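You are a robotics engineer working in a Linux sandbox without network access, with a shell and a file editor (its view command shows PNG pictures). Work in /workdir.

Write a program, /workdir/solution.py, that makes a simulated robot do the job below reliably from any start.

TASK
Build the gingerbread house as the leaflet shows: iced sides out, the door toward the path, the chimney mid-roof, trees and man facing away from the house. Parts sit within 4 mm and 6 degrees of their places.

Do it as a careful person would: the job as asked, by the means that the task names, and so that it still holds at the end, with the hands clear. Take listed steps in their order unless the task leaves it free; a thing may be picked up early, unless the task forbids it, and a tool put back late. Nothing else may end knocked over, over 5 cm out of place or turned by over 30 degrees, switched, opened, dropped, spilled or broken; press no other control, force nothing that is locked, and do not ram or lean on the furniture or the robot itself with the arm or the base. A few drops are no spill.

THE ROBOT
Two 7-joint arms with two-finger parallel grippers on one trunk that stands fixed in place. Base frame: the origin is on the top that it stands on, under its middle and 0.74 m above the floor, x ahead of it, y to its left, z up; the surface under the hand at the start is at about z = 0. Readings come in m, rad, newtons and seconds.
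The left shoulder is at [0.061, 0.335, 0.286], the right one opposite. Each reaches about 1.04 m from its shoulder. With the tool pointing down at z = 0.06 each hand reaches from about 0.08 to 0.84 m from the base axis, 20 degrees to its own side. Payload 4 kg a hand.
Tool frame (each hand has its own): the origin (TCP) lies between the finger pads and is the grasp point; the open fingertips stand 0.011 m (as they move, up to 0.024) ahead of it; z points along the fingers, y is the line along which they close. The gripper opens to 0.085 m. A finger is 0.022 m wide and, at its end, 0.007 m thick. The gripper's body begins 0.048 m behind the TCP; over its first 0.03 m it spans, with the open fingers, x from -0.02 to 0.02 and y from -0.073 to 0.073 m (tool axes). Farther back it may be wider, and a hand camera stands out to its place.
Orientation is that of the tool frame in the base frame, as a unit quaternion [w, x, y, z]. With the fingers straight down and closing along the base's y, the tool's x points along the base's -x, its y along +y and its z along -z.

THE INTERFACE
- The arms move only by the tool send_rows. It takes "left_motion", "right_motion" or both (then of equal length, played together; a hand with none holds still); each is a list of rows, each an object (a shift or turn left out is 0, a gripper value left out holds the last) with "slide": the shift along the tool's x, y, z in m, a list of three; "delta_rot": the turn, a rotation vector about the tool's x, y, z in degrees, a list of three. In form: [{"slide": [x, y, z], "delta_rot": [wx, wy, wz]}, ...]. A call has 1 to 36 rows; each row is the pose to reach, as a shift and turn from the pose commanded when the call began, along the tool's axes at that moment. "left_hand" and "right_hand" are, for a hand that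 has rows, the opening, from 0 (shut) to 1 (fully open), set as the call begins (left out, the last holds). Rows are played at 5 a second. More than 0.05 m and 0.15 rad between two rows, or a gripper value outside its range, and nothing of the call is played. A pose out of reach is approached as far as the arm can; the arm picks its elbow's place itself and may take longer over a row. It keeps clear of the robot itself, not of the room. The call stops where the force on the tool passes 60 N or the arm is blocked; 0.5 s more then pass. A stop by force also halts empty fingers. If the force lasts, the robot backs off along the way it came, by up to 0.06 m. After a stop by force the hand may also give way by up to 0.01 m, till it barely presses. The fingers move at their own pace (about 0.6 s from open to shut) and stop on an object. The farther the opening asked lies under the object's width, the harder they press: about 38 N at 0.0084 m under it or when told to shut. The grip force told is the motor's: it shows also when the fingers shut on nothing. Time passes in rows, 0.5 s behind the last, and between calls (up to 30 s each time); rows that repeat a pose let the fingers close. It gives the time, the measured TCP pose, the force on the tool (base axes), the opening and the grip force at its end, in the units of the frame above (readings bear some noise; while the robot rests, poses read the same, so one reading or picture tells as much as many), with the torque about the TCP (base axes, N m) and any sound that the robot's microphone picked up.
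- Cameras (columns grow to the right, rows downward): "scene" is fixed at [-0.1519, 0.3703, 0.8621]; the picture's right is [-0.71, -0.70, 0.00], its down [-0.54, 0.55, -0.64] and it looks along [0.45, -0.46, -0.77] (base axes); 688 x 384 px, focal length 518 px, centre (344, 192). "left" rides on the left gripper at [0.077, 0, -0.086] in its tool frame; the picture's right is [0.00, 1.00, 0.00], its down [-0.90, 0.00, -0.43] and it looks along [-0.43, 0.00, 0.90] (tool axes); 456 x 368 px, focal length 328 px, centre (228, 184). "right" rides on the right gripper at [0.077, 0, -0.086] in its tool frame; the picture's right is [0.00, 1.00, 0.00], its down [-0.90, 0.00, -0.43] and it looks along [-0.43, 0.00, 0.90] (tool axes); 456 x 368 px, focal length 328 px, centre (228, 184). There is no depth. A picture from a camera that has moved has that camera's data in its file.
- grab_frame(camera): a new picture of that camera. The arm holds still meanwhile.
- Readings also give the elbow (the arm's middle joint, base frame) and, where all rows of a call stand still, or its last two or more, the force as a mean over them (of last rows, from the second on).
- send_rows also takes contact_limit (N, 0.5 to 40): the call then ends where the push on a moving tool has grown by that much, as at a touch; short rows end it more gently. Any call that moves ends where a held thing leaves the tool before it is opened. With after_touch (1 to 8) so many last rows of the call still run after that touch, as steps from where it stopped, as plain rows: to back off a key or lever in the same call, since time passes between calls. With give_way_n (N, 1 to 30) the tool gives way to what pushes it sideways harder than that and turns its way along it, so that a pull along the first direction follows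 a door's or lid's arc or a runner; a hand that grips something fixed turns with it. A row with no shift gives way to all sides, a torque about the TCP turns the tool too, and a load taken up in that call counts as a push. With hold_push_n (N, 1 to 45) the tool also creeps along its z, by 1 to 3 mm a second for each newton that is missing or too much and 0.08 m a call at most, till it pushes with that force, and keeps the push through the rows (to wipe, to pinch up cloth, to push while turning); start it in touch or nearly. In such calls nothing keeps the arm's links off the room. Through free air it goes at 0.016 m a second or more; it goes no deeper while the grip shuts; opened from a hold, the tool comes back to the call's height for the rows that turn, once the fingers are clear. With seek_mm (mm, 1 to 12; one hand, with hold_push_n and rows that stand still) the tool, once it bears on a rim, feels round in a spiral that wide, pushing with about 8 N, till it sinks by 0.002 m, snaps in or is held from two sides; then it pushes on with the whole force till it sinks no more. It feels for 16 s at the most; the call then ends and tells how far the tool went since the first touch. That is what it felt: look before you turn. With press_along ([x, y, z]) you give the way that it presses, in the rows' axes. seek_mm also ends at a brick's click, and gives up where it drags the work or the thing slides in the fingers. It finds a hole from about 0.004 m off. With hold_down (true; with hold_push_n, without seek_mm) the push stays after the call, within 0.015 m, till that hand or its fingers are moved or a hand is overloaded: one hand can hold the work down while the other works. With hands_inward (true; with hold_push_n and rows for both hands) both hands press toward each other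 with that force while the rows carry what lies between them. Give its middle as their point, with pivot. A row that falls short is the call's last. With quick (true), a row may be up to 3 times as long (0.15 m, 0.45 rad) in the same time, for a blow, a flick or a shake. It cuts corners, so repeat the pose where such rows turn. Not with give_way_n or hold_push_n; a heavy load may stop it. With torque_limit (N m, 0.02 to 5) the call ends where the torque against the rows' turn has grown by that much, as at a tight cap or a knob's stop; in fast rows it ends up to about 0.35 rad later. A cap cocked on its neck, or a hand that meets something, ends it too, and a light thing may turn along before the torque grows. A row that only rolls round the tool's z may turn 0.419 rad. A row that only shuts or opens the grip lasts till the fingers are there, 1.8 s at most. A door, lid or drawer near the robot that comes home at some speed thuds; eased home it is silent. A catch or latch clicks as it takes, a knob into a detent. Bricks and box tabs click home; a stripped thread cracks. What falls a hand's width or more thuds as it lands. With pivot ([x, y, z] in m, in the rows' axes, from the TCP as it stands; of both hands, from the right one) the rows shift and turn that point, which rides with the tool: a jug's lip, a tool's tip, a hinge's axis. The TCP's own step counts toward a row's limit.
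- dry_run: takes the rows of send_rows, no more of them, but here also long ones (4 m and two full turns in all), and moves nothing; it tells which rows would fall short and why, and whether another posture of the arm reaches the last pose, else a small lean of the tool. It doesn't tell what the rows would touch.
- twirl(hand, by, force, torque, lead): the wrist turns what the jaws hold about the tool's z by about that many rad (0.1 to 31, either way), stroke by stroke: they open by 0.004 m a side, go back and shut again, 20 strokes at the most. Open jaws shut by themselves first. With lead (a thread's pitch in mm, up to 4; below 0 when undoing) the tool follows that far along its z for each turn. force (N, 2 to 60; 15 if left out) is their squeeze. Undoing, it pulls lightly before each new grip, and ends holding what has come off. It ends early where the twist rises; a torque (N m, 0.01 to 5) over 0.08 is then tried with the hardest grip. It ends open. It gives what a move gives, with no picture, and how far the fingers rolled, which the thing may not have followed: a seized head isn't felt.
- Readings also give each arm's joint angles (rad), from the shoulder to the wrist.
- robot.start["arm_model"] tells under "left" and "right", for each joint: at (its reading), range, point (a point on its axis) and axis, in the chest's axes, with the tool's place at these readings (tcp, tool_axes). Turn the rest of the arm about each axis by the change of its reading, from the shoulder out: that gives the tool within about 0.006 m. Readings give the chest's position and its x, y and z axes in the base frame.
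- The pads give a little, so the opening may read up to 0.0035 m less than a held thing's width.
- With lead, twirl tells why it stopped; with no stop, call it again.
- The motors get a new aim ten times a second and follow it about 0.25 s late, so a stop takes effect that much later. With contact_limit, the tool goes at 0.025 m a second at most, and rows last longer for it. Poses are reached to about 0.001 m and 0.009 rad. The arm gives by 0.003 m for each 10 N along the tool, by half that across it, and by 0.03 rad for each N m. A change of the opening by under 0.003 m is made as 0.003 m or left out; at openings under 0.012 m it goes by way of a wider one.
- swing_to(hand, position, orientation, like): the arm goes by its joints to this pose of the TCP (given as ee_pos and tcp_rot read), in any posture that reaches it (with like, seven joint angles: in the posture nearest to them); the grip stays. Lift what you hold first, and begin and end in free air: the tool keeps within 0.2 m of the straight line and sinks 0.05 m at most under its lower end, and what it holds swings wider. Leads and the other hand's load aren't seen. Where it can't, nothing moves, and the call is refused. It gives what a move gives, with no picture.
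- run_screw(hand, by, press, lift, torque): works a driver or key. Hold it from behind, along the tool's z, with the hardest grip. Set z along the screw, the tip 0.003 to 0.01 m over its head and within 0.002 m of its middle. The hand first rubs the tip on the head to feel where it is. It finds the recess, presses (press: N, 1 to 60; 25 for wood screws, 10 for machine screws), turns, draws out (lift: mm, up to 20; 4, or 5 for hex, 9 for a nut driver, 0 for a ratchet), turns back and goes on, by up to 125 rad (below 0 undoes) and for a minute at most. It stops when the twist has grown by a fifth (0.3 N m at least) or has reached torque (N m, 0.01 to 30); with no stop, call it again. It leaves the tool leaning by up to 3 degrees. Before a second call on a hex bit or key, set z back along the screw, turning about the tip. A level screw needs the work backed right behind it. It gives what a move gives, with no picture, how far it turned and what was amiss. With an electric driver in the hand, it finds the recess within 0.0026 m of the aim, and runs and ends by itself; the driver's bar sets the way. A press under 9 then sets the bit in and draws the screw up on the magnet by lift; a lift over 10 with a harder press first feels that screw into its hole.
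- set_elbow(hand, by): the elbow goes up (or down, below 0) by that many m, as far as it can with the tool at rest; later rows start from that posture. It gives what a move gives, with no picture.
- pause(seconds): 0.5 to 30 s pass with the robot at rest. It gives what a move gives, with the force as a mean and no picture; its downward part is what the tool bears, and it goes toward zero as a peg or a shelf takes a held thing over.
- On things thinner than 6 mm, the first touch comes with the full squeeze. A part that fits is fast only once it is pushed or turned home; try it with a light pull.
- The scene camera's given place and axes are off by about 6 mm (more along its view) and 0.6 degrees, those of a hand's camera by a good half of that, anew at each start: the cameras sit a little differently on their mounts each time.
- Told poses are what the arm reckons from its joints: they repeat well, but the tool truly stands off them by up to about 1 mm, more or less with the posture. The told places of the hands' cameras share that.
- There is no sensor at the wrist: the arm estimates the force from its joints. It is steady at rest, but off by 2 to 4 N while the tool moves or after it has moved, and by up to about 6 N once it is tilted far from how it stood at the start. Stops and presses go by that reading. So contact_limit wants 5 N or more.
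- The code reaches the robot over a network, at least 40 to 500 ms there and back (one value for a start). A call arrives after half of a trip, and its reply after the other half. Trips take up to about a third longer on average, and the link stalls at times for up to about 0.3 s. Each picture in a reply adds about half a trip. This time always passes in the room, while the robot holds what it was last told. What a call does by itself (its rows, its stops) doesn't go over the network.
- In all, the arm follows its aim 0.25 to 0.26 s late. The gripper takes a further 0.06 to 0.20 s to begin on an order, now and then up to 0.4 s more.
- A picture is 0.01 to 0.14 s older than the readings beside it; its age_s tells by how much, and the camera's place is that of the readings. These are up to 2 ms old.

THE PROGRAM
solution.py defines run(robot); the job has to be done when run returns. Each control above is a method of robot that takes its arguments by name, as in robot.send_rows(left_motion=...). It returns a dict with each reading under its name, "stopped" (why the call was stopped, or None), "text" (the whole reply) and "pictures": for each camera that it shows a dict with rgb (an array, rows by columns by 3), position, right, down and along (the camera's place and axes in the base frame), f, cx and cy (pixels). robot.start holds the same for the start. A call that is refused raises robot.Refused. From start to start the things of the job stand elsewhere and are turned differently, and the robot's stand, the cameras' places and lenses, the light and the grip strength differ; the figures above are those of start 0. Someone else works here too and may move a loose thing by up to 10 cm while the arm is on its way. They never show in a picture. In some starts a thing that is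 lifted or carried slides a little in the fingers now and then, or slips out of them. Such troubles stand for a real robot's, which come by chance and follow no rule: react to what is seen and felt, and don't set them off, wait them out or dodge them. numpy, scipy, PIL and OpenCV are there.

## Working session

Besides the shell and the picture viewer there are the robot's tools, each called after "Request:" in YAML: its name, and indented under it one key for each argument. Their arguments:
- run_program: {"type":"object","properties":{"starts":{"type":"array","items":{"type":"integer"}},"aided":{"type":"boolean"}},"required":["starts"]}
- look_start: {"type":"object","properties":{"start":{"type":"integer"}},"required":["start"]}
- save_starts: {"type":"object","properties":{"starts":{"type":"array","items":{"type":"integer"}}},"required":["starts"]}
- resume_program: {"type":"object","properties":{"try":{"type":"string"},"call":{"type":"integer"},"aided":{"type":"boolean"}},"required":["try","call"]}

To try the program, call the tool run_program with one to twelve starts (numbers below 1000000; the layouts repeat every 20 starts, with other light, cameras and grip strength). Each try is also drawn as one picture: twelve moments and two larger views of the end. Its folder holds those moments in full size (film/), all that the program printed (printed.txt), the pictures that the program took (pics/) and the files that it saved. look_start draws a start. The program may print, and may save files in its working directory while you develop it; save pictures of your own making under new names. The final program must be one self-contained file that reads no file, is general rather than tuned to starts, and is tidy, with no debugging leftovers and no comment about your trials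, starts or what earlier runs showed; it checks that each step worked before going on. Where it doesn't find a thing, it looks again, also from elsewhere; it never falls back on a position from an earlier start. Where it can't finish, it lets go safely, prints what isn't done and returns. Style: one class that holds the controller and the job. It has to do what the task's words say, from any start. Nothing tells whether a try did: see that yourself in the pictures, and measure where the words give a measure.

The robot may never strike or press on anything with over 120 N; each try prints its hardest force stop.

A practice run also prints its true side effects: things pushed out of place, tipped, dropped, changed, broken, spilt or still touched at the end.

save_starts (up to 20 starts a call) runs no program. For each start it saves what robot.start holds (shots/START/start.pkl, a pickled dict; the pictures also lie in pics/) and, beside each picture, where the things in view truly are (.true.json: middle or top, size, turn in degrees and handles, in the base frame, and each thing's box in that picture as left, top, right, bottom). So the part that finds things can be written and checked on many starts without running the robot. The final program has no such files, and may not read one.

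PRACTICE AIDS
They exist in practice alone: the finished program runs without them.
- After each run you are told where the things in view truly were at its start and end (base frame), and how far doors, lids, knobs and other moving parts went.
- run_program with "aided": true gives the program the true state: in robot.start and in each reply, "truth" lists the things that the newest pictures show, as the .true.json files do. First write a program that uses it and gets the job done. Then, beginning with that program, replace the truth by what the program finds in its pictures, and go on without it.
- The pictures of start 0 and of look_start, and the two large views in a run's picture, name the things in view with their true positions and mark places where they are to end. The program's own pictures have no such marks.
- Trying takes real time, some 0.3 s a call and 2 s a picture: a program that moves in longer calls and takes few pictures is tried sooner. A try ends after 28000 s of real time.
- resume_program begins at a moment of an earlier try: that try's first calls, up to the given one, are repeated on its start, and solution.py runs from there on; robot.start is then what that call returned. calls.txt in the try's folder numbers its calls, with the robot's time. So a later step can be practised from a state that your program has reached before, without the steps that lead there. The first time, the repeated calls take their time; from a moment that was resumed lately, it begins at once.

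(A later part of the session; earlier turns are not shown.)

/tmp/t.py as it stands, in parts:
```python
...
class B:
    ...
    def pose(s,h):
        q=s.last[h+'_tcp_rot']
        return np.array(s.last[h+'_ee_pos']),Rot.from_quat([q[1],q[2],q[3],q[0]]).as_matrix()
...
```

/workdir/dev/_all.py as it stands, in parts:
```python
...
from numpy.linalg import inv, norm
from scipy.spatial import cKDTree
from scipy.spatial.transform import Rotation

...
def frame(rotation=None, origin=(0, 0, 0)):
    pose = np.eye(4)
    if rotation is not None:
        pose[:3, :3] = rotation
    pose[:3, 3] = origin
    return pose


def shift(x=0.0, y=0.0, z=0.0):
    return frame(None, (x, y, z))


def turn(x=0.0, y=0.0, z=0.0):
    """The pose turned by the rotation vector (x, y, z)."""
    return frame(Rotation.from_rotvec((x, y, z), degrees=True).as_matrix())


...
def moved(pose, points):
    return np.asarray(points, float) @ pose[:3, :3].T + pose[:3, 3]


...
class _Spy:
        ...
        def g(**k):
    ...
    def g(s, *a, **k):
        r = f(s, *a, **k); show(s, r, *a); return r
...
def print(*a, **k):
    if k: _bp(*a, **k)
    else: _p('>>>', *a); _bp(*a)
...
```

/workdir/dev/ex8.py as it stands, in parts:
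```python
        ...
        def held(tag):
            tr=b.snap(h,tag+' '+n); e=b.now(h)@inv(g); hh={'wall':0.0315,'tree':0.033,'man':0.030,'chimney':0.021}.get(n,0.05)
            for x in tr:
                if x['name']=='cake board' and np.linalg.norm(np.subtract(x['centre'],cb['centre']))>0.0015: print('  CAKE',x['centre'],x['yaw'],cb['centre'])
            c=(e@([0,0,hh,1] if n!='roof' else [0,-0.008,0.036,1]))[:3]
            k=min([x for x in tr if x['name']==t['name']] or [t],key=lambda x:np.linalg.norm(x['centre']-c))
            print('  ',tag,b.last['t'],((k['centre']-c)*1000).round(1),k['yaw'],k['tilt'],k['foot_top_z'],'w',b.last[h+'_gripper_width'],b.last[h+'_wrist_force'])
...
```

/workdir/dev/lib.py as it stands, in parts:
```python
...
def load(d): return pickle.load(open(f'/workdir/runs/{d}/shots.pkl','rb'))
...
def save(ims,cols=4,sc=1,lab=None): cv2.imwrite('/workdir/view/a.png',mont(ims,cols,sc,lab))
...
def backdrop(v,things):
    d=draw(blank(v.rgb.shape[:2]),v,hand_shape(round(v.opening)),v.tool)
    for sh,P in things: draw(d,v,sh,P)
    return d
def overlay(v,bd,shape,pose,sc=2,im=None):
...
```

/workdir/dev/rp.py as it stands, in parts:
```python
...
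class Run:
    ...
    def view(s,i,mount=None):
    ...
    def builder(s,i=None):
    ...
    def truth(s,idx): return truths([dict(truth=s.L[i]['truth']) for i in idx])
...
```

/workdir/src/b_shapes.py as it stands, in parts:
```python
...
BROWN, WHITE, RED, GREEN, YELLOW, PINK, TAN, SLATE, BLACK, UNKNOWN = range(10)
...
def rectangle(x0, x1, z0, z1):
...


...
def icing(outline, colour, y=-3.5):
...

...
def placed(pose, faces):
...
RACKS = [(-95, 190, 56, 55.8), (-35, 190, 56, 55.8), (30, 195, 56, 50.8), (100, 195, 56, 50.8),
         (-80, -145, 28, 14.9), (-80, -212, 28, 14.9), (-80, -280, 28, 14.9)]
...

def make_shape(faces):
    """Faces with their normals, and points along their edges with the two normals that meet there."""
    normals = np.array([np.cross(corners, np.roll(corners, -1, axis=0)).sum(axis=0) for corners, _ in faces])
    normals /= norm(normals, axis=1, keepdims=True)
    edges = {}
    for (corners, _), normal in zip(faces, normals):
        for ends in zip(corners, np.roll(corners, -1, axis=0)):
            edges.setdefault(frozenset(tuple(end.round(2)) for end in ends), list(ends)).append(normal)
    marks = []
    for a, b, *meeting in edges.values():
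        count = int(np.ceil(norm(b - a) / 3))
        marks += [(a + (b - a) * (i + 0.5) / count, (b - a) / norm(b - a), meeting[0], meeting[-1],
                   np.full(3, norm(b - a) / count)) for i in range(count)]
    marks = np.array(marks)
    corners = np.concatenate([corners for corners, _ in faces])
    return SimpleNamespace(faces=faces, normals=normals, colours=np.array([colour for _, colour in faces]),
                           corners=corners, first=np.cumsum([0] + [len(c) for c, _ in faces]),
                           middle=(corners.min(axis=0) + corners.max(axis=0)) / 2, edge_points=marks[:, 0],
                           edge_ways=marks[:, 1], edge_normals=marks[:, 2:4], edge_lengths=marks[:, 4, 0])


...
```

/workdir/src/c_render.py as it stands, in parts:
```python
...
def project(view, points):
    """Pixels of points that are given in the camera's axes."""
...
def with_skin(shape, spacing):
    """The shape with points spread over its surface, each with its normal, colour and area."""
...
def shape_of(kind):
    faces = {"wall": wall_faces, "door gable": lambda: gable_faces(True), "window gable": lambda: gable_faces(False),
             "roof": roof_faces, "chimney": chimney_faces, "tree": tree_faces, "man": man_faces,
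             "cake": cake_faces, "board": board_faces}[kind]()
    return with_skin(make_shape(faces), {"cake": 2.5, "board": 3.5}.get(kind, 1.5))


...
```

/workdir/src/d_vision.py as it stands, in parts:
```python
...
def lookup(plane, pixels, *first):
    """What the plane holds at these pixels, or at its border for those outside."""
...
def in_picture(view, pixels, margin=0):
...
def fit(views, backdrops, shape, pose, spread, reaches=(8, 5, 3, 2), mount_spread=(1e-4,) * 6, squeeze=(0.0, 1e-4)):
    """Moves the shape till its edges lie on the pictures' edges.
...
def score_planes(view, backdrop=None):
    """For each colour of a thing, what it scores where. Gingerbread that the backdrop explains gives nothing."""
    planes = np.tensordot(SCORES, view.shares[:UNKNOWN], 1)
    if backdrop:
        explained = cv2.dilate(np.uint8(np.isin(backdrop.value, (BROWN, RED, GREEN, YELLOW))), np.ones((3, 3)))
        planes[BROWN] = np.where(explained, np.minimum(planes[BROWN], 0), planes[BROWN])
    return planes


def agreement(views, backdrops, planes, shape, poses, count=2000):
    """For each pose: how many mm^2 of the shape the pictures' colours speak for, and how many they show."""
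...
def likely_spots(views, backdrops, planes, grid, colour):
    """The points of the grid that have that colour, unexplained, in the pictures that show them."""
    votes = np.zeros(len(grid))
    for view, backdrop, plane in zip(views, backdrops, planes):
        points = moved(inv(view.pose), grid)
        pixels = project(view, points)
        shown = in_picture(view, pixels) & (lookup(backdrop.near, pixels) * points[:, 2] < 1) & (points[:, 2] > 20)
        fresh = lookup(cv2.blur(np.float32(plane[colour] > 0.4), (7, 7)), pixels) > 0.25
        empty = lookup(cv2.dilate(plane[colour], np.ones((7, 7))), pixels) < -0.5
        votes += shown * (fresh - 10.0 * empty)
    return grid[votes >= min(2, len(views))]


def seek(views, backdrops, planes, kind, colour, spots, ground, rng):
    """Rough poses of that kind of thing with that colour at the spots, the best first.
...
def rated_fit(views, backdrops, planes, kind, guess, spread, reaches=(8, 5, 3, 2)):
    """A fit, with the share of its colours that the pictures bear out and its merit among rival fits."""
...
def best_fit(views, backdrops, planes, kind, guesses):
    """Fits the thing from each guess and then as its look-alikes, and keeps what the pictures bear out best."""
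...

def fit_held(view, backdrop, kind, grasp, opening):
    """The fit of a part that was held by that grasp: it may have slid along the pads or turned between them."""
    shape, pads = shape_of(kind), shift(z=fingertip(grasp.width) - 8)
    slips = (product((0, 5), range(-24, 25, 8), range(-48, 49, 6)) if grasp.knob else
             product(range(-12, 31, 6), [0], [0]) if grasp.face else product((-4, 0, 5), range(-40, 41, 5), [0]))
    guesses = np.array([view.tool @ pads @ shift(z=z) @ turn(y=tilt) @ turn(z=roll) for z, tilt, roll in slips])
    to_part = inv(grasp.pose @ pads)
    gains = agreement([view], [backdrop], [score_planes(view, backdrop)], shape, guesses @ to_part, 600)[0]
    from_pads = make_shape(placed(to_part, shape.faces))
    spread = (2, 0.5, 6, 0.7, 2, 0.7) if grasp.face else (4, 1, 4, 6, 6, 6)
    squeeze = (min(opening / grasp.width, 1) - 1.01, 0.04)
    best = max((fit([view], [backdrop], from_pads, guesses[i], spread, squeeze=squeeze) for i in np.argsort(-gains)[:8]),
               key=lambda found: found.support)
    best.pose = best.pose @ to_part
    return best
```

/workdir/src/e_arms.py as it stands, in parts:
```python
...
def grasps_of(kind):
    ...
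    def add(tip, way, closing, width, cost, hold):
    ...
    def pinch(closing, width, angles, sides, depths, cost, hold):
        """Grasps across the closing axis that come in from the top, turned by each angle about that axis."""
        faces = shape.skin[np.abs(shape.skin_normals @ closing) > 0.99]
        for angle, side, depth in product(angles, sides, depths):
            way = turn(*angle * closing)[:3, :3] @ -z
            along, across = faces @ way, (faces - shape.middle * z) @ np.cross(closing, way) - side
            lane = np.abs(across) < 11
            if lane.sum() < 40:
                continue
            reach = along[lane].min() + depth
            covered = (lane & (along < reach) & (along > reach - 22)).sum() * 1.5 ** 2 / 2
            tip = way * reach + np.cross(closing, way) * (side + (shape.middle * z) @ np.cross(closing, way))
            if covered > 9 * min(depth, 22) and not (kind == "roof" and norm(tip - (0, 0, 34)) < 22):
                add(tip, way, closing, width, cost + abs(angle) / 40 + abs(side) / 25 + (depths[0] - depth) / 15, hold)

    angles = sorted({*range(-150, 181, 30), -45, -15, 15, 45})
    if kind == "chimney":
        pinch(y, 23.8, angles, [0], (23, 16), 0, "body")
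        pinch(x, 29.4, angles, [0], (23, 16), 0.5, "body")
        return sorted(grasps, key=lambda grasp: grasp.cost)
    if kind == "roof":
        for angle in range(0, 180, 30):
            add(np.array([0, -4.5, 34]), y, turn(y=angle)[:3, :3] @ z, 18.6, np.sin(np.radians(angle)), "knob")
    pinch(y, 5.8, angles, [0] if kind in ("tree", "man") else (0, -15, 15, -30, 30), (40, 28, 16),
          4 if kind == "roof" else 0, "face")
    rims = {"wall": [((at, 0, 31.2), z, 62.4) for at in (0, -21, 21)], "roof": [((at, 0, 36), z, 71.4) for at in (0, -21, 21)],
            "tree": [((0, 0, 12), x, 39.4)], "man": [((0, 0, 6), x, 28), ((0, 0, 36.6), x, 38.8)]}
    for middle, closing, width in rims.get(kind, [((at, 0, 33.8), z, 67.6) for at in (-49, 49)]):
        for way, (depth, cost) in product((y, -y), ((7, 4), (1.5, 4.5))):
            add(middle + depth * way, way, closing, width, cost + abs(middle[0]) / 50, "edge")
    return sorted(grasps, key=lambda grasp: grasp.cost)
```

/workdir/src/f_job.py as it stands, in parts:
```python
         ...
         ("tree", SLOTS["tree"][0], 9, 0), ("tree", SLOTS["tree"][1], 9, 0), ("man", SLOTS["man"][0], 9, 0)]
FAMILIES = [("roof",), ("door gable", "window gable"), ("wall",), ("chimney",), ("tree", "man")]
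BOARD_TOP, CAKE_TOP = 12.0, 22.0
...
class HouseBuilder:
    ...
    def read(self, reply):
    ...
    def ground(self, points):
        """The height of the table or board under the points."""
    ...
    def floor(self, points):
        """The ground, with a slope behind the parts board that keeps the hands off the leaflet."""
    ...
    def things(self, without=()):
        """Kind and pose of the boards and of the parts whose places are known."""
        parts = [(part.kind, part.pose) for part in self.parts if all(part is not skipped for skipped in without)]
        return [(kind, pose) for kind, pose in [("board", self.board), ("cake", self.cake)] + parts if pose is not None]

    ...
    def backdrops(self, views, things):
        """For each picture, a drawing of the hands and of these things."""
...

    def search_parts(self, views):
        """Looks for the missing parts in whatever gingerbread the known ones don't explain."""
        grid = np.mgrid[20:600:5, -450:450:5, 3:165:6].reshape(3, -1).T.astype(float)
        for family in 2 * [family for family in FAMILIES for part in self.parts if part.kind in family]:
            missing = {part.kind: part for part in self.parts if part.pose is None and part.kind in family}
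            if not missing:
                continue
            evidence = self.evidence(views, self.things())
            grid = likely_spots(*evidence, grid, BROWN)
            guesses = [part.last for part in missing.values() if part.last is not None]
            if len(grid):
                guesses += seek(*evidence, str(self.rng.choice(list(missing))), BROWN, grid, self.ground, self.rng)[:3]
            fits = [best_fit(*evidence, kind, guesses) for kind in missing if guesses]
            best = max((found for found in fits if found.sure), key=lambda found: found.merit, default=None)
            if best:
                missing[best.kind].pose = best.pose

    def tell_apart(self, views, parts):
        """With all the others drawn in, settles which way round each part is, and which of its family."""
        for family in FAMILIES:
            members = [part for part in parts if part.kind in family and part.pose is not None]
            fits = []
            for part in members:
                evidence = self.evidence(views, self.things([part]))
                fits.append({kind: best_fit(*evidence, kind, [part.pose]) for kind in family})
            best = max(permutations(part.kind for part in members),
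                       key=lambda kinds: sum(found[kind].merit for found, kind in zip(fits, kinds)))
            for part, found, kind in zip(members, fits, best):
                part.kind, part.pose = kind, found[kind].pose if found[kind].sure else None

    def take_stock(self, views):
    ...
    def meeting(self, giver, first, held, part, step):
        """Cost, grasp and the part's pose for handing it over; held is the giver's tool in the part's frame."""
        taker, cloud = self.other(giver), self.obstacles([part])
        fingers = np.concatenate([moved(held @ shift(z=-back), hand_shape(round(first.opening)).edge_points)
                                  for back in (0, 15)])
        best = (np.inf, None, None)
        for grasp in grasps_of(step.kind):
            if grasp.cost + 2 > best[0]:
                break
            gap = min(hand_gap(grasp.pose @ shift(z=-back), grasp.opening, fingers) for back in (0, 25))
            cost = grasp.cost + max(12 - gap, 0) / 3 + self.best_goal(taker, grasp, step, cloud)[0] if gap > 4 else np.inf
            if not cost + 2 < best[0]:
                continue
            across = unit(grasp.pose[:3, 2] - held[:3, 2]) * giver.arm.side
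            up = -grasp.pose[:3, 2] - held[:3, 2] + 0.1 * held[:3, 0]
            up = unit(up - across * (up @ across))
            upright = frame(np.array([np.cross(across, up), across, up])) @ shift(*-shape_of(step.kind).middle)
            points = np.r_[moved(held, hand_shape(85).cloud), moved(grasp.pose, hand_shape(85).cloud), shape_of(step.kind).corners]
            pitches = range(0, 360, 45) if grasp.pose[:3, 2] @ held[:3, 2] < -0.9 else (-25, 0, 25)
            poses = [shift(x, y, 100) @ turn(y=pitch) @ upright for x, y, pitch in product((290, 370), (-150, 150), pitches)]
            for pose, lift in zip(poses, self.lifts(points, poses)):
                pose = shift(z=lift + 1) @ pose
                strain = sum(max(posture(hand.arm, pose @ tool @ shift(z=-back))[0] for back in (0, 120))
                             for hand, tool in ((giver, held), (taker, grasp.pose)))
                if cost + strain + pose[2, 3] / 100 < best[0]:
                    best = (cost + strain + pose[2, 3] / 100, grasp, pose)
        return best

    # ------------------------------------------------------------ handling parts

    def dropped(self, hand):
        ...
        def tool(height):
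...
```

```bash
cd /workdir && cp -r src /tmp/src_before_D && python - <<'P'
import re
def sub(path, old, new, count=1):
    s=open(path).read(); assert old in s,(path,old); open(path,'w').write(s.replace(old,new,count))
def cut(path, start, end, new):
    s=open(path).read(); a=s.index(start); b=s.index(end,a) if end else len(s); open(path,'w').write(s[:a]+new+s[b:])
A,B,C,D,E,F=['src/'+n+'.py' for n in 'a_geometry b_shapes c_render d_vision e_arms f_job'.split()]
sub(A,'from scipy.spatial import cKDTree\n','from scipy.ndimage import gaussian_filter, maximum_filter, uniform_filter\n')
cut(D,'def fit_held(',None,'''# ---------------------------------------------------------------- measuring a part in the hand

PADS = shift(z=12)


def slipped(slips):
    """For rows of x, z and tilt: how a plate has moved between the pads, in the tool frame."""
    poses = np.tile(np.eye(4), (len(slips), 1, 1))
    poses[:, :3, :3] = Rotation.from_rotvec(slips[:, 2:] * (0, 1, 0), degrees=True).as_matrix()
    poses[:, [0, 2], 3] = slips[:, :2]
    return PADS @ poses @ inv(PADS)


def read_rim(view, backdrop):
    """A plate in the fingers is seen edge on. For each row of the picture along that line: how much it
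    looks like gingerbread, how much like a corner, and how wide the rim is where that shows clearly."""
    ends = project(view, moved(inv(view.pose) @ view.tool, [(0, 0, -10), (40, 0, 60)]))
    rows = np.arange(len(view.rgb))
    line = np.c_[np.polyval(np.polyfit(ends[:, 1], ends[:, 0], 1), rows), rows]
    brown = np.where(view.rgb[..., 0] < 0.17, 0, score_planes(view, backdrop)[BROWN])
    band = cv2.remap(view.rgb, np.float32(line[:, None] + np.arange(-80, 81)[:, None] * (0.25, 0)), None, cv2.INTER_CUBIC)
    warming = gaussian_filter(band @ (1, 1, -2), (1.5, 3), order=(0, 1))
    left, right = warming[:, :70], -warming[:, 90:]
    grey = np.sqrt(band[:, 60:101].mean(axis=(1, 2)).clip(0) + 0.02)
    sharp = np.abs(gaussian_filter(grey, 1, order=1)) - np.abs(gaussian_filter(grey, 4, order=1))
    peaks = np.flatnonzero((sharp[1:-1] > sharp[2:]) & (sharp[1:-1] >= sharp[:-2])) + 1
    low, peak, high = sharp[peaks - 1], sharp[peaks], sharp[peaks + 1]
    places = peaks + (high - low) / (2 * (2 * peak - low - high))
    strengths = 3.5 * np.tanh((peak / (1.5 * np.median(np.abs(sharp)) + 1e-6) - 1.5) / 3.5)
    return SimpleNamespace(brown=lookup(cv2.blur(brown, (5, 1)), line),
                           corner=(strengths - (rows[:-1, None] + 0.5 - places) ** 2 / 4).max(axis=1, initial=-0.7),
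                           width=(right.argmax(axis=1) + 90 - left.argmax(axis=1)) / 4,
                           clear=np.minimum(left.max(axis=1), right.max(axis=1)) > 0.004)


def draw_rim(view, kind, holds):
    """For each pose of a plate in the tool frame and each row: its rim's pixels per mm, and where it has a corner."""
    outline = shape_of(kind).faces[0][0] * (1, 0, 1)
    sides = np.roll(outline, -1, axis=0) - outline
    sides /= norm(sides, axis=1, keepdims=True)
    seen = inv(view.pose) @ view.tool @ holds
    points = outline @ seen[:, :3, :3].transpose(0, 2, 1) + seen[:, None, :3, 3]
    ends, scales = np.float32(project(view, points)[..., 1:]), np.float32(view.focal / points[..., 2:])
    rows = np.arange(len(view.rgb), dtype=np.float32)
    scale, side = np.zeros((len(holds), len(rows)), np.float32), np.full((len(holds), len(rows)), -1)
    for i in range(len(outline)):
        share = (rows - ends[:, i - 1]) / (ends[:, i] - ends[:, i - 1] + 1e-6)
        this = (scales[:, i - 1] + share * (scales[:, i] - scales[:, i - 1])) * (np.abs(share - 0.5) <= 0.5)
        side[this > scale] = i - 1
        scale = np.maximum(scale, this)
    corner = ((sides @ sides.T)[side[:, 1:], side[:, :-1]] < 0.92) | (np.abs(np.diff(scale)) > 0.03 * scale[:, 1:])
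    corner[:, 1:] &= ~corner[:, :-1]
    return scale, corner


def rim_scores(view, rim, kind, holds, thickness):
    scale, corner = draw_rim(view, kind, holds)
    as_wide = np.exp(-0.5 * (rim.width - thickness * scale) ** 2) - 0.2
    return corner @ rim.corner + ((scale > 0) * (0.15 * rim.brown + 0.12 * as_wide * rim.clear)).sum(axis=1)


def note_rim(view, backdrop, kind, hold):
    """How a plate that has just been gripped appears: slips are later measured against this."""
    rim, scale = read_rim(view, backdrop), draw_rim(view, kind, hold[None])[0][0]
    seen = rim.clear & (scale > 0)
    thickness = np.median(np.r_[rim.width[seen] / scale[seen], 5.8]).clip(5.2, 6.5)
    slips = np.mgrid[-3:3:19j, -2:2:9j, -2:2:9j].reshape(3, -1).T
    holds = slipped(slips) @ hold
    scores = rim_scores(view, rim, kind, holds, thickness) - ((slips / (1.5, 1.5, 1)) ** 2).sum(axis=1) / 2
    return SimpleNamespace(hold=holds[scores.argmax()], thickness=thickness, slip=np.zeros(3))


def find_slip(view, backdrop, kind, noted):
    """How far the plate has slipped since it was noted. No slip, or the last one, is the likeliest."""
    tilts = (0, -1, 1, -2, 2, -3, 3, -4.5, 4.5, -6, 6, -8, 8, -11, 11)
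    slips = np.array(list(product((-1, -0.5, 0, 0.5, 1), np.arange(-15, 30, 0.5), tilts)))
    x, z, tilt = np.abs([slips, slips - noted.slip]).T
    costs = np.minimum(3.1 * x ** 2 + 5.5 * tilt ** 2, 5 + x + tilt / 3) + np.minimum(2 * z ** 2, 4 + z / 15)
    scores = rim_scores(view, read_rim(view, backdrop), kind, slipped(slips) @ noted.hold, noted.thickness)
    return slips[(scores - costs.min(axis=1)).argmax()]


def likely_holds(view, backdrop, kind, grasp):
    """The likeliest poses in the tool frame of a part that may have slid or turned far between the pads."""
    slips = (product((0, 5), range(-24, 25, 8), range(-48, 49, 6)) if grasp.knob else
             product((-4, 0, 5, 10), range(-40, 41, 5), [0]))
    holds = np.array([shift(z=z) @ PADS @ turn(y=tilt) @ turn(z=roll) @ inv(grasp.pose @ PADS) for z, tilt, roll in slips])
    gains = agreement([view], [backdrop], [score_planes(view, backdrop)], shape_of(kind), view.tool @ holds, 600)[0]
    return holds[np.argsort(-gains)[:7]]


def fit_held(view, backdrop, kind, holds, spread, squash):
    """The best fit from these poses in the tool frame. spread counts at the pads, which squash the part."""
    fits = []
    for hold in holds:
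        at_pads = make_shape(placed(inv(PADS) @ hold, shape_of(kind).faces))
        fits.append(fit([view], [backdrop], at_pads, view.tool @ PADS, spread, squeeze=(squash, 0.04)))
        fits[-1].pose = fits[-1].pose @ inv(PADS) @ hold
    return max(fits, key=lambda found: found.support)
''')
sub(D,'''    return best

# -----''','''    return best


# -----''')
sub(E,'(40, 28, 16),','(40, 33, 26, 16),')
sub(E,'''add(tip, way, closing, width, cost + abs(angle) / 40 + abs(side) / 25 + (depths[0] - depth) / 15, hold)''',
'''shallow = 0.6 * ((depths[0] - depth) / 12) ** 2
                add(tip, way, closing, width, cost + abs(angle) / 40 + abs(side) / 25 + shallow, hold)''')
P
cat > dev/t29.py <<'P'
from dev.rp import *
D=pickle.load(open('/tmp/held.pkl','rb'))
rng=np.random.default_rng(0); res={}; t0=time.time(); RR={}
for x in D:
    if not x['face'] or (x['run'][-2:]=='33' and x['i']>121): continue
    R=RR.get(x['run']) or Run(x['run']); RR={x['run']:R}; l=R.L[x['i']]; g=SimpleNamespace(**l['grasp'])
    v=R.view(x['i']); held=min((t for t in l['things'] if t[0]==x['kind']),key=lambda t:norm(t[1][:3,3]-v.tool[:3,3]))
    bd=HouseBuilder.backdrops(None,[v],[t for t in l['things'] if t is not held])[0]; mid=shape_of(x['kind']).middle*(1,0,1)
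    if x['by']=='pick':
        N=note_rim(v,bd,x['kind'],inv(g.pose)); d0=x['dev']; A0=N.hold; continue
    for mode in ('slid','still'):
        N.hold=shift(z=0 if mode=='still' else -rng.uniform(4,22))@A0
        s=find_slip(v,bd,x['kind'],N); P=slipped(s[None])[0]@N.hold; err=moved(P,mid)-moved(A0,mid)-(x['dev']-d0)
        res.setdefault((x['kind'],mode),[]).append(err)
        if (abs(err[2])>3.5 or mode=='still' and norm(s)>1.2): print(mode,x['run'][-2:],x['i'],x['kind'],s,err,x['dev'],x['tilt'],'%.1f'%N.thickness)
for k,e in sorted(res.items()):
    e=np.array(e); print(k,len(e),'z pct',np.percentile(abs(e[:,2]),[50,75,90,100]),'n>3.5',(abs(e[:,2])>3.5).sum())
print(time.time()-t0)
P
cat dev/lib.py | head -20; python -m dev.t29 2>&1 | tail -60
```

```text
import glob,pickle,time,sys
exec(''.join(open(f).read() for f in sorted(glob.glob('/workdir/src/*.py'))))
from dev.mont import mont
CAMT=frame(np.array([[0,1,0],[-0.9028,0,-0.4301],[-0.4301,0,0.9028]]).T,(76.8,0,-86.1))
PAL=np.array([(30,80,150),(240,240,240),(30,30,220),(40,170,40),(30,210,230),(190,150,240),(110,170,200),(110,90,60),(0,0,0),(128,0,128)],np.uint8)
def load(d): return pickle.load(open(f'/workdir/runs/{d}/shots.pkl','rb'))
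def told(pic): return frame(Rotation.from_matrix(np.c_[pic['right'],pic['down'],pic['along']]).as_matrix(),np.array(pic['position'])*1000)
def tpose(t):
    n=t['name'].replace('gingerbread ',''); c=np.array(t['centre'])*1000; R=turn(z=t['yaw'])
    if n=='cake board': return 'cake',shift(c[0],c[1],22)@R
    if n=='parts board': return 'board',shift(c[0],c[1],12)@R@turn(z=90)
    if t.get('tilt',1) : return n,None
    if n=='roof': return n,shift(c[0],c[1],t['foot_top_z'][0]*1000+3)@R@shift(0,-36,0)@turn(x=-90)
    return n,shift(c[0],c[1],t['foot_top_z'][0]*1000)@R
KINDS=['wall','door gable','window gable','roof','chimney','tree','man','cake']
RUNS=['010_start%d'%i for i in (22,24,25,26,27,28,29,30)]+['009_start1','009_start3','006_start0']
def save(ims,cols=4,sc=1,lab=None): cv2.imwrite('/workdir/view/a.png',mont(ims,cols,sc,lab))
def mkview(s,mount=np.eye(4),white=None):
    p=s['pic']; w=white_of(p['rgb']) if white is None else white
    rgb=(p['rgb']/w).astype(np.float32); T=told(p)
still 31 25 wall [-1.  1.  0.] [-0.37 -1.07  3.12] [-1.35 -0.15 -2.74] 1 5.9
still 31 27 wall [-0.5  0.   0. ] [-0.15 -2.21  4.15] [-1.07  0.99 -4.77] 0 5.9
still 31 85 tree [-0.5 -2.   0. ] [ 0.53  1.02 -0.74] [-1.28 -1.34 -0.5 ] 0 5.9
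still 31 88 tree [-0.5 -2.   0. ] [ 0.42  0.62 -0.52] [-1.17 -0.93 -0.72] 1 5.9
slid 31 89 tree [ 0.  -0.5  0. ] [ 2.39  0.65 -4.7 ] [-2.64 -0.96 -1.28] 0 5.9
still 31 89 tree [-0.5 -5.   0. ] [ 1.89  0.65 -2.96] [-2.64 -0.96 -1.28] 0 5.9
slid 31 156 man [0.5 1.  0. ] [  0.46  -0.02 -13.97] [ 0.33  0.98 -0.89] 0 6.3
still 31 159 man [-1.  -0.5 -4.5] [-2.42 -0.18  0.57] [-0.35  1.15 -1.99] 0 6.3
still 34 27 wall [ 0.5  0.  -3. ] [-1.62 -0.71  1.65] [ 2.48 -0.28 -1.91] 4 5.8
still 34 36 wall [-0.5  0.   3. ] [-0.2   2.24  0.27] [ 1.02 -0.52 -1.17] 4 5.7
still 34 37 wall [-1.  0.  3.] [-0.75  1.64  1.11] [ 1.08  0.08 -2.01] 2 5.7
still 42 33 wall [-0.5  7.   0. ] [0.21 0.02 2.75] [0.29 0.47 3.52] 1 6.0
still 42 34 wall [-0.5  5.5  0. ] [0.16 0.75 2.64] [ 0.34 -0.26  2.13] 0 6.0
still 42 35 wall [0.  4.5 0. ] [0.28 0.4  1.94] [0.72 0.08 1.83] 1 6.0
still 42 36 wall [-1.   6.5  0. ] [-0.81  0.44  3.11] [0.81 0.05 2.66] 1 6.0
still 42 37 wall [-0.5  5.5  0. ] [ 0.05 -0.28  3.14] [0.45 0.77 1.63] 0 6.0
still 42 49 window gable [-0.5 10.5 -1. ] [ 0.59 -0.77  2.36] [-0.34  1.3  10.83] 1 5.7
still 42 50 window gable [ 0. 10.  0.] [ 2.34 -0.8   1.93] [-1.2   1.33 10.76] 0 5.7
still 42 51 window gable [-0.5 10.  -1. ] [ 1.7  -1.19  2.15] [-1.45  1.72 10.54] 0 5.7
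('door gable', 'slid') 25 z pct [0.47 0.91 1.23 1.75] n>3.5 0
('door gable', 'still') 25 z pct [0.31 0.61 0.84 1.3 ] n>3.5 0
('man', 'slid') 26 z pct [ 0.38  1.07  1.39 13.97] n>3.5 1
('man', 'still') 26 z pct [0.38 0.59 1.08 1.9 ] n>3.5 0
('tree', 'slid') 51 z pct [0.47 0.88 1.23 4.7 ] n>3.5 1
('tree', 'still') 51 z pct [0.44 0.74 1.   2.96] n>3.5 0
('wall', 'slid') 56 z pct [1.32 1.93 2.85 3.2 ] n>3.5 0
('wall', 'still') 56 z pct [0.68 1.3  2.69 4.15] n>3.5 1
('window gable', 'slid') 18 z pct [0.46 0.8  1.93 3.08] n>3.5 0
('window gable', 'still') 18 z pct [0.44 0.53 2.   2.36] n>3.5 0
85.43370914459229Traceback (most recent call last):
  File "<stdin>", line 108, in <module>
  File "<stdin>", line 3, in sub
AssertionError: ('src/d_vision.py', '    return best\n\n# -----')
```

```bash
cd /workdir && cat > dev/ed.py <<'P'
def sub(path, old, new, count=1):
    s=open(path).read(); assert old in s,(path,old); open(path,'w').write(s.replace(old,new,count))
def cut(path, start, end, new):
    s=open(path).read(); a=s.index(start); b=s.index(end,a) if end else len(s); open(path,'w').write(s[:a]+new+s[b:])
A,B,C,D,E,F=['/workdir/src/'+n+'.py' for n in 'a_geometry b_shapes c_render d_vision e_arms f_job'.split()]
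P
python - <<'P'
from dev.ed import *
sub(E,'(40, 28, 16),','(40, 33, 26, 16),')
sub(E,'''add(tip, way, closing, width, cost + abs(angle) / 40 + abs(side) / 25 + (depths[0] - depth) / 15, hold)''',
'''shallow = 0.6 * ((depths[0] - depth) / 12) ** 2
                add(tip, way, closing, width, cost + abs(angle) / 40 + abs(side) / 25 + shallow, hold)''')
P
grep -n -B4 "measuring a part" src/d_vision.py; cat dev/t28.py; cat dev/t26.py | head -70; ls runs/016_start34 runs/016_start34/film
```

```text
250-        guesses = look_alikes(kind, best.pose)
251-    return best
252-
253-
254:# ---------------------------------------------------------------- measuring a part in the hand
from dev.rp import *
out=[]
for r in (31,32,33,34,38,42):
    R=Run('016_start%d'%r); g=np.mgrid[800:-100:-2.5,600:-600:-2.5,0:1].squeeze(3).transpose(1,2,0); acc=[]
    for i,l in enumerate(R.L):
        if l['by']!='look_at' or len(acc)>40: continue
        v=R.view(i); p=moved(inv(v.pose),g); px=project(v,p); bd=HouseBuilder.backdrops(None,[v],[])[0]
        ok=in_picture(v,px)&(p[...,2]>0)&(lookup(bd.near,px)==0); im=cv2.remap(v.rgb,px.astype(np.float32),None,1); im[~ok]=np.nan; acc.append(im)
    im=(np.nan_to_num(np.nanmedian(acc,axis=0)).clip(0,1)[...,::-1]*255).astype(np.uint8).copy()
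    for y in (-400,400): cv2.line(im,(int((600-y)/2.5),0),(int((600-y)/2.5),360),(0,255,0))
    for x in (0,600): cv2.line(im,(0,int((800-x)/2.5)),(480,int((800-x)/2.5)),(0,255,0))
    out.append(im)
save(out,3)
from dev.rp import *
from scipy.ndimage import gaussian_filter1d as gf
S=pickle.load(open('/tmp/held2.pkl','rb'))
K=dict(thr=1.5,cap=3.5,low=-.7,reg=.15,pen=4.,tol=1.4,sx=.4,sz=.5,st=.3,pen2=5,w=11,q=50,kw=.08,sw=1.)
for a in sys.argv[1:]:
    if '=' in a: exec('K["%s"]=%s'%tuple(a.split('=')))
def slide(view,plane,kind,hold,tip,thick,first):
    outline=shape_of(kind).faces[0][0]*(1,0,1); sides=np.roll(outline,-1,axis=0)-outline; sides/=norm(sides,axis=1,keepdims=True)
    pads=view.tool@shift(z=tip-12)
    plane=np.where(view.rgb[...,0]<.17,0,plane)
    ends=project(view,moved(inv(view.pose)@view.tool,[(0,0,-10),(40,0,60)])); rows=np.arange(368,dtype=np.float32)
    line=np.c_[ends[0,0]+(rows-ends[0,1])*(ends[1,0]-ends[0,0])/(ends[1,1]-ends[0,1]),rows]
    brown=lookup(cv2.blur(plane,(5,1)),line)
    band=cv2.remap(view.rgb,(line[:,None]+np.arange(-80,81)[:,None]*(.25,0)).astype(np.float32),None,cv2.INTER_CUBIC)
    grey=np.sqrt(band[:,60:101].mean(axis=(1,2))+.02)
    warm=gf(gf(band@(1,1,-2),1.5,axis=0),3,axis=1,order=1)
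    width=(warm[:,90:].argmin(axis=1)+90-warm[:,:70].argmax(axis=1))/4; clear=np.minimum(-warm[:,90:].min(axis=1),warm[:,:70].max(axis=1))>.004
    sharp=np.abs(gf(grey,1,order=1)-gf(grey,4,order=1)); noise=np.percentile(sharp,K['q'])*1.5
    pk=np.flatnonzero((sharp[1:-1]>sharp[2:])&(sharp[1:-1]>=sharp[:-2]))+1; a,b,c=sharp[pk-1],sharp[pk],sharp[pk+1]; at=pk+(c-a)/(2*(2*b-a-c)); st=K['cap']*np.tanh((b/noise-K['thr'])/K['cap'])
    e=(st[:,None]-.5*((rows[:-1]+.5-at[:,None])/K['tol'])**2).max(axis=0).clip(K['low'])
    def rate(slips):
        P=np.tile(np.eye(4),(len(slips),1,1)); P[:,:3,:3]=Rotation.from_rotvec(slips[:,2:]*(0,1,0),degrees=True).as_matrix(); P[:,0,3]=slips[:,0];P[:,2,3]=slips[:,1]
        P=pads@P@inv(pads)@view.tool@hold; seen=inv(view.pose)@P
        pts=outline@seen[:,:3,:3].transpose(0,2,1)+seen[:,None,:3,3]
        r=project(view,pts)[...,1].astype(np.float32); q=(1/pts[...,2]).astype(np.float32)
        near=np.zeros((len(slips),368),np.float32); face=np.zeros(near.shape,int)
        for i in range(-1,len(outline)-1):
            share=(rows-r[:,i,None])/(r[:,i+1]-r[:,i]+1e-6)[:,None]
            d=(q[:,i,None]+share*(q[:,i+1]-q[:,i])[:,None])*((share>=0)&(share<=1))
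            face[d>near]=i; near=np.maximum(near,d)
        corner=((sides@sides.T)[face[:,1:],face[:,:-1]]<.92)|(np.abs(np.diff(near,axis=1))>.03*near[:,1:])
        sc=corner@e+K['reg']*((near>0)@brown)
        fitw=[(K['kw']*(np.exp(-.5*((width-t*view.focal*near)/K['sw'])**2)-.2)*(near>0))@clear for t in thick]
        sc=sc+np.max(fitw,axis=0); T=np.array(thick)[np.argmax(fitw,axis=0)]
        x,z,a=np.abs(slips.T)
        if len(slips)<3: return near*view.focal*thick[0],corner,corner@e,K['reg']*((near>0)@brown),fitw
        if first: return sc-.5*(x/1.5)**2-.5*(z/1.5)**2-.5*(a/1)**2,P,T
        return sc-np.minimum(.5*(x/K['sx'])**2+.5*(a/K['st'])**2,K['pen2']+a/3+x)-np.minimum(.5*(z/K['sz'])**2,K['pen']+z/15),P,T
    if first: g=np.array(list(product(np.arange(-3,3.1,.33),np.arange(-2,2.1,.5),np.arange(-2,2.1,.5))),float)
    else: g=np.array(list(product((-1,-.5,0,.5,1),np.arange(-15,30,.5),(0,-1,1,-2,2,-3,3,-4.5,4.5,-6,6))),float)
    sc,P,T=rate(g); i=sc.argmax()
    if SHOW:
        W,C,*parts=rate(np.array([(0,0,0),g[i]])); print(g[i],parts)
        im=np.full((736,360,3),255,np.uint8); im[:,:100]=cv2.resize((255*(band[...,::-1].clip(0,1))**.55).astype(np.uint8),(100,736))
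        for r in range(367):
            cv2.line(im,(120,2*r+1),(120+int(e[r]*15),2*r+1),(0,0,0))
            cv2.circle(im,(150+int(width[r]*6),2*r),1,(0,0,0) if clear[r] else (200,200,200))
            for k,col in enumerate(((0,170,0),(0,0,255))):
                cv2.circle(im,(150+int(W[k,r]*6),2*r),0,col)
                if C[k,r]: cv2.line(im,(100+25*k,2*r+1),(125+25*k,2*r+1),col)
        OUT.append(im)
    pass; return inv(view.tool)@P[i],g[i],T[i]

OUT=[]
for x,g,pose,tool,rgb,plane,w in S:
    key=x['run'][-2:]+'/%d'%x['i']
    if key not in sys.argv: continue
    v=SimpleNamespace(pose=pose,tool=tool,rgb=np.pad(rgb.astype(np.float32),((0,0),(178,178),(0,0)),mode='reflect'),focal=327.9,centre=np.array([227.5,183.5]))
    plane=np.pad(plane.astype(np.float32),((0,0),(178,178))); SHOW=x['by']!='pick'
    if x['by']=='pick': A0,s,T=slide(v,plane,x['kind'],inv(g.pose),fingertip(g.width),np.arange(5.2,6.6,.1),True)
    else: slide(v,plane,x['kind'],A0,fingertip(g.width),[T],False)
cv2.imwrite('view/a.png',np.hstack(OUT))
runs/016_start34:
calls.txt
film
film.png
log.txt
looks.pkl
pics
printed.txt
solution.py

runs/016_start34/film:
00_0s.png
01_41s.png
02_116s.png
03_260s.png
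04_361s.png
05_498s.png
06_712s.png
07_1067s.png
08_1415s.png
09_1749s.png
10_2088s.png
11_2473s.png
```

```bash
cd /workdir && python - <<'P'
from dev.ed import *
sub(B,'''def make_shape(faces):''','''def table_faces():
    """The bare top around the parts board, in that board's frame."""
    return placed(turn(x=-90), icing(rectangle(-400, 158, -400, 400), WHITE, 12))


def make_shape(faces):''')
sub(C,'''"cake": cake_faces, "board": board_faces}[kind]()
    return with_skin(make_shape(faces), {"cake": 2.5, "board": 3.5}.get(kind, 1.5))''','''"cake": cake_faces, "board": board_faces, "table": table_faces}[kind]()
    return with_skin(make_shape(faces), {"cake": 2.5, "board": 3.5, "table": 20}.get(kind, 1.5))''')
sub(D,'''    """For each colour of a thing, what it scores where. Gingerbread that the backdrop explains gives nothing."""
''','''    """For each colour of a thing, what it scores where.

    Brown gives nothing where the backdrop explains it, and little beyond the table, where there is wood.
    """
''')
sub(D,'''        planes[BROWN] = np.where(explained, np.minimum(planes[BROWN], 0), planes[BROWN])''',
'''        planes[BROWN] = np.minimum(planes[BROWN], np.where(explained, 0, np.where(backdrop.value == UNKNOWN, 0.3, 1)))''')
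sub(D,'(fresh - 10.0 * empty)','(fresh - 2.0 * empty)')
sub(F,'''FAMILIES = [("roof",), ("door gable", "window gable"), ("wall",), ("chimney",), ("tree", "man")]''',
'''FAMILIES = [("door gable", "window gable"), ("wall",), ("roof",), ("tree", "man"), ("chimney",)]''')
sub(F,'''        return [(kind, pose) for kind, pose in [("board", self.board), ("cake", self.cake)] + parts if pose is not None]''',
'''        boards = [("table", self.board), ("board", self.board), ("cake", self.cake)]
        return [(kind, pose) for kind, pose in boards + parts if pose is not None]''')
cut(F,'    def search_parts(','    def tell_apart(','''    def unexplained(self, evidence):
        """Points in the room at which the pictures show gingerbread that no known part explains."""
        grid = np.mgrid[20:600:5, -450:450:5, 3:165:6].reshape(3, -1).T.astype(float)
        return likely_spots(*evidence, grid[grid[:, 2] > self.floor(grid)], BROWN)

    def usual_places(self, part):
        """Where the part was last seen, the racks and its places on the cake board."""
        racks = [self.board @ shift(x, y) @ turn(z=yaw) for x, y, _, _ in RACKS for yaw in (-90, 90)]
        goals = [self.cake @ step.poses[0] for step in self.steps if step.kind == part.kind]
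        return np.array(racks + goals + ([] if part.last is None else [part.last]))

    def search_parts(self, views):
        """Looks for the missing parts in their usual places, then in whatever gingerbread is left unexplained."""
        in_vain = {family: [] for family in FAMILIES}
        for attempt, family, part in product(range(4), FAMILIES, self.parts):
            if part.pose is not None or part.kind not in family:
                continue
            evidence = self.evidence(views, self.things())
            if attempt:
                spots = self.unexplained(evidence)
                for middle in in_vain[family]:
                    spots = spots[norm(spots - middle, axis=1) > 25]
                guesses = seek(*evidence, part.kind, BROWN, spots, self.ground, self.rng)[:3] if len(spots) else []
            else:
                guesses = self.usual_places(part)
                gains = agreement(*evidence, shape_of(part.kind), guesses)[0]
                guesses = [guesses[i] for i in np.argsort(-gains)[:2] if gains[i] > 0]
            if not guesses:
                continue
            missing = {each.kind: each for each in self.parts if each.pose is None and each.kind in family}
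            best = max((best_fit(*evidence, kind, guesses) for kind in missing), key=lambda found: (found.sure, found.merit))
            if best.sure:
                missing[best.kind].kind, part.kind, part.pose = part.kind, best.kind, best.pose
            elif attempt > 1:
                in_vain[family].append(moved(guesses[0], shape_of(part.kind).middle))

''')
P
cat dev/lib.py | sed -n 20,60p; cat > dev/t30.py <<'P'
from dev.rp import *
_bf=best_fit
def best_fit_(v,b,p,kind,g):
    f=_bf(v,b,p,kind,g)
    if 'v' in sys.argv: print('     %s %s sup %.2f share %.2f len %d merit %d'%(kind,six(f.pose),f.support,f.share,f.length,f.merit),f.sure)
    return f
HouseBuilder.search_parts.__globals__['best_fit']=best_fit_
n=int(sys.argv[1])
for r in sys.argv[2].split(','):
    R=Run(r); idx=list(range(1,n)); views=[R.view(i) for i in idx]; b=R.builder(); T=dict(R.L[n+1]['things']); b.cake=T['cake']; b.board=T['board']
    t0=time.time(); b.take_stock(views); print(r,'%.0f s'%(time.time()-t0))
    tr=R.truth(range(23))
    for p in b.parts:
        if p.pose is None: print('   MISSING',p.kind); continue
        c=moved(p.pose,shape_of(p.kind).middle*(1,p.kind=='roof',1)); t=min((t for t in tr if t['name']=='gingerbread '+p.kind),key=lambda t:norm(np.array(t['centre'])*1000-c))
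        e=c-np.array(t['centre'])*1000; yaw=np.degrees(np.arctan2(p.pose[1,0],p.pose[0,0])); dy=(yaw-t.get('yaw',0)+180)%360-180
        if norm(e)>3 or abs(dy)>4 or 'v' in sys.argv: print('  ',p.kind,six(p.pose),e,'dyaw %.1f'%dy,t.get('tilt'))
P
(OMP_NUM_THREADS=1 python -m dev.t30 13 016_start31,016_start32,016_start33 > /tmp/o1 2>&1 &  OMP_NUM_THREADS=1 python -m dev.t30 13 016_start34,016_start38,016_start42 > /tmp/o2 2>&1; wait); cat /tmp/o1 /tmp/o2
```

```text
    rgb=(p['rgb']/w).astype(np.float32); T=told(p)
    return SimpleNamespace(pose=T@mount,told=T,tool=T@inv(CAMT),focal=p['f'],centre=np.array([p['cx']-.5,p['cy']-.5]),rgb=rgb,shares=colour_shares(rgb),opening=s.get('w',0.085)*1000,raw=p['rgb'])
def backdrop(v,things):
    d=draw(blank(v.rgb.shape[:2]),v,hand_shape(round(v.opening)),v.tool)
    for sh,P in things: draw(d,v,sh,P)
    return d
def overlay(v,bd,shape,pose,sc=2,im=None):
    if im is None: im=cv2.resize((255*(v.raw[...,::-1]/255)**.8).astype(np.uint8),None,fx=sc,fy=sc,interpolation=cv2.INTER_CUBIC)
    m=match_edges(v,bd,shape,pose,2)
    if m is None: return im
    r,_=edge_misses(v,m,pose); px=project(v,moved(inv(v.pose)@pose,m.points))
    for p,g,e,a in zip(px,m.good,r,m.alike):
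        cv2.circle(im,tuple(np.rint(((p+.5)*sc-.5)*8).astype(int)),6,((255,255,0) if a else (0,255,0)) if g>0 and abs(e)<1.5 else ((255,0,255) if a else (0,0,255)),-1,shift=3)
    return im
def truths(S):
    things={}
    for s in S:
        for t in s['truth'] or []:
            if 'yaw' in t:
                n,P=tpose(t)
                if n in KINDS+['board'] and P is not None: things[n,tuple(t['centre'])]=P
    return [(n,P) for (n,_),P in things.items()]
np.set_printoptions(precision=2,suppress=True,linewidth=200)

def mkground(B,C):
    def ground(p):
        b=np.abs(moved(inv(B),p)); c=np.abs(moved(inv(C),p))
        return np.where((c[...,0]<99)&(c[...,1]<99),22,np.where((b[...,0]<149)&(b[...,1]<329),12,0))
    return ground
Traceback (most recent call last):
  File "/workdir/dev/t30.py", line 15, in <module>
    c=moved(p.pose,shape_of(p.kind).middle*(1,p.kind=='roof',1)); t=min((t for t in tr if t['name']=='gingerbread '+p.kind),key=lambda t:norm(np.array(t['centre'])*1000-c))
                                                                    ~~~^^^^^^^^^^^^^^^^^^^^^^^^^^^^^^^^^^^^^^^^^^^^^^^^^^^^^^^^^^^^^^^^^^^^^^^^^^^^^^^^^^^^^^^^^^^^^^^^^^^^^
  File "/workdir/dev/t30.py", line 15, in <genexpr>
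    c=moved(p.pose,shape_of(p.kind).middle*(1,p.kind=='roof',1)); t=min((t for t in tr if t['name']=='gingerbread '+p.kind),key=lambda t:norm(np.array(t['centre'])*1000-c))
                                                                                          ~^^^^^^^^
TypeError: tuple indices must be integers or slices, not str
016_start31 31 s
Traceback (most recent call last):
  File "/workdir/dev/t30.py", line 15, in <module>
    c=moved(p.pose,shape_of(p.kind).middle*(1,p.kind=='roof',1)); t=min((t for t in tr if t['name']=='gingerbread '+p.kind),key=lambda t:norm(np.array(t['centre'])*1000-c))
                                                                    ~~~^^^^^^^^^^^^^^^^^^^^^^^^^^^^^^^^^^^^^^^^^^^^^^^^^^^^^^^^^^^^^^^^^^^^^^^^^^^^^^^^^^^^^^^^^^^^^^^^^^^^^
  File "/workdir/dev/t30.py", line 15, in <genexpr>
    c=moved(p.pose,shape_of(p.kind).middle*(1,p.kind=='roof',1)); t=min((t for t in tr if t['name']=='gingerbread '+p.kind),key=lambda t:norm(np.array(t['centre'])*1000-c))
                                                                                          ~^^^^^^^^
TypeError: tuple indices must be integers or slices, not str
016_start34 38 s
```

```bash
cd /workdir && sed -i "s/tr=R.truth(range(23))/tr=[t for i in range(14) for t in R.L[i]['truth'] or []]/" dev/t30.py && (OMP_NUM_THREADS=1 python -m dev.t30 13 016_start31,016_start32,016_start33 > /tmp/o1 2>&1 &  OMP_NUM_THREADS=1 python -m dev.t30 13 016_start34,016_start38,016_start42 > /tmp/o2 2>&1; wait); cat /tmp/o1 /tmp/o2
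```

```text
016_start31 31 s
016_start32 30 s
   chimney [ 327.06 -325.16   12.78    1.06   -1.42  123.1 ] [1.13 0.31 0.92] dyaw 178.1 0
016_start33 31 s
016_start34 39 s
   MISSING chimney
016_start38 30 s
   chimney [ 306.89 -257.69   11.71    0.78   -1.69  128.27] [-0.12  0.75 -0.15] dyaw 179.3 0
016_start42 31 s
   chimney [ 286.66 -300.97   11.94    1.59    0.22  -10.83] [0.69 0.44 0.08] dyaw -179.8 0
```

```bash
cd /workdir && (OMP_NUM_THREADS=1 python -m dev.t30 13 016_start34 v > /tmp/o1 2>&1 &  OMP_NUM_THREADS=1 python -m dev.t30 23 016_start34 v > /tmp/o2 2>&1; wait); grep -i chim /tmp/o1 /tmp/o2; python - <<'P'
from dev.rp import *
R=Run('016_start34'); t=[t for i in range(14) for t in R.L[i]['truth'] or [] if 'chim' in t['name']][0]; print(t)
c=np.array(t['centre'])*1000; ims=[]
for i in range(23):
    v=R.view(i); p=moved(inv(v.pose),c); px=project(v,p)
    if in_picture(v,px):
        im=cv2.getRectSubPix(bgr(v),(90,90),tuple(map(float,px))); im=cv2.resize(im,None,fx=2.5,fy=2.5,interpolation=cv2.INTER_CUBIC); cv2.putText(im,str(i),(3,15),0,.6,(0,0,255)); ims.append(im)
save(ims,5)
P
```

```text
/tmp/o1:     chimney [ 434.99 -346.73   13.58  -60.43  -60.02   70.67] sup 0.33 share 0.34 len 145 merit 1067 False
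/tmp/o1:     chimney [ 431.66 -350.18   14.27 -105.21   13.77  124.13] sup 0.34 share 0.33 len 115 merit 1043 False
/tmp/o1:     chimney [ 437.34 -349.6    15.55  -78.48  -69.55   62.67] sup 0.33 share 0.32 len 151 merit 989 False
/tmp/o1:   MISSING chimney
/tmp/o2:     chimney [ 434.8  -343.56   15.67  -62.36  -54.75   60.8 ] sup 0.27 share 0.36 len 219 merit 1408 False
/tmp/o2:     chimney [ 434.9  -343.62   15.64  -62.31  -54.93   60.53] sup 0.27 share 0.37 len 220 merit 1408 False
/tmp/o2:     chimney [ 434.96 -342.67   17.37  -62.54  -55.72   63.35] sup 0.26 share 0.34 len 222 merit 1313 False
/tmp/o2:   MISSING chimney
{'name': 'gingerbread chimney', 'centre': [0.42, -0.341, 0.015], 'size': [0.03, 0.024, 0.042], 'yaw': -100.0, 'tilt': 90, 'foot_top_z': [0.0, 0.03]}
```

View /workdir/view/a.png

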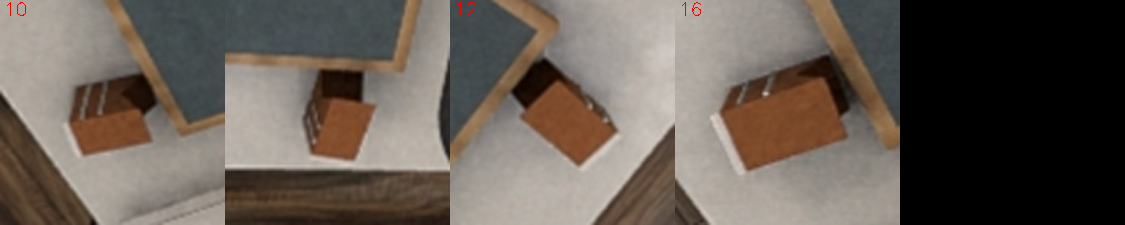

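```bash
cd /workdir && cat > dev/t31.py <<'P'
from dev.rp import *
R=Run('016_start34'); n=23; idx=list(range(1,n)); views=[R.view(i) for i in idx]; b=R.builder(24); print([(p.kind,p.pose is None) for p in b.parts], six(b.board))
ev=b.evidence(views,b.things()); sh=shape_of('chimney')
best=[]
for yaw in (-100,80):
  for s in (90,-90):
    P=shift(420,-341,14.7)@turn(z=yaw)@turn(y=s)@shift(*-sh.middle); f=rated_fit(*ev,'chimney',P,(6,6,6,8,8,8)); print(yaw,s,six(f.pose),f.support,f.share,f.merit,agreement(*ev,sh,P[None]),b.ground(moved(f.pose,sh.corners)).max()); best.append(f)
f=max(best,key=lambda f:f.merit)
sp=b.unexplained(ev); print(len(sp),(norm(sp-(420,-341,15),axis=1)<30).sum())
ims=[]
for i in (10,11,12,16):
    v=views[i-1]; im=overlay(v,ev[1][i-1],sh,f.pose,3); px=project(v,moved(inv(v.pose),(420,-341,15)))
    ims.append(cv2.getRectSubPix(im,(270,270),tuple(map(float,px*3))))
for i in (10,11,12,16):
    v=views[i-1]; px=project(v,moved(inv(v.pose),(420,-341,15)))
    im=cv2.resize(PAL[v.shares.argmax(0)],None,fx=3,fy=3,interpolation=0); ims.append(cv2.getRectSubPix(im,(270,270),tuple(map(float,px*3))))
save(ims,4)
P
python -m dev.t31
```

```text
[('wall', False), ('wall', False), ('door gable', False), ('window gable', False), ('roof', False), ('roof', False), ('chimney', True), ('tree', False), ('tree', True), ('man', True)] [321.84  20.4   12.     0.     0.    -2.95]
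-100 90 [ 423.78 -321.13   14.65   76.83   63.64  -76.87] 0.9325623309908749 0.5867217471713752 4465.988803234056 (array([3479.25]), array([6143.53])) 0.0
-100 -90 [ 416.45 -360.4    14.96  -78.41  -65.41  -76.39] 0.7148881456268222 0.39206682001450294 2457.054266173476 (array([2045.13]), array([6272.41])) 0.0
80 90 [ 416.47 -360.44   14.92  -62.74   75.16   60.33] 0.7232900109646615 0.4146667837287335 2666.8039717172137 (array([2194.56]), array([6368.78])) 0.0
80 -90 [ 423.78 -321.13   14.66   61.23  -73.92   61.76] 0.9324742165576142 0.5747864624167922 4163.004700593024 (array([3229.24]), array([5843.56])) 0.0
2323 358
```

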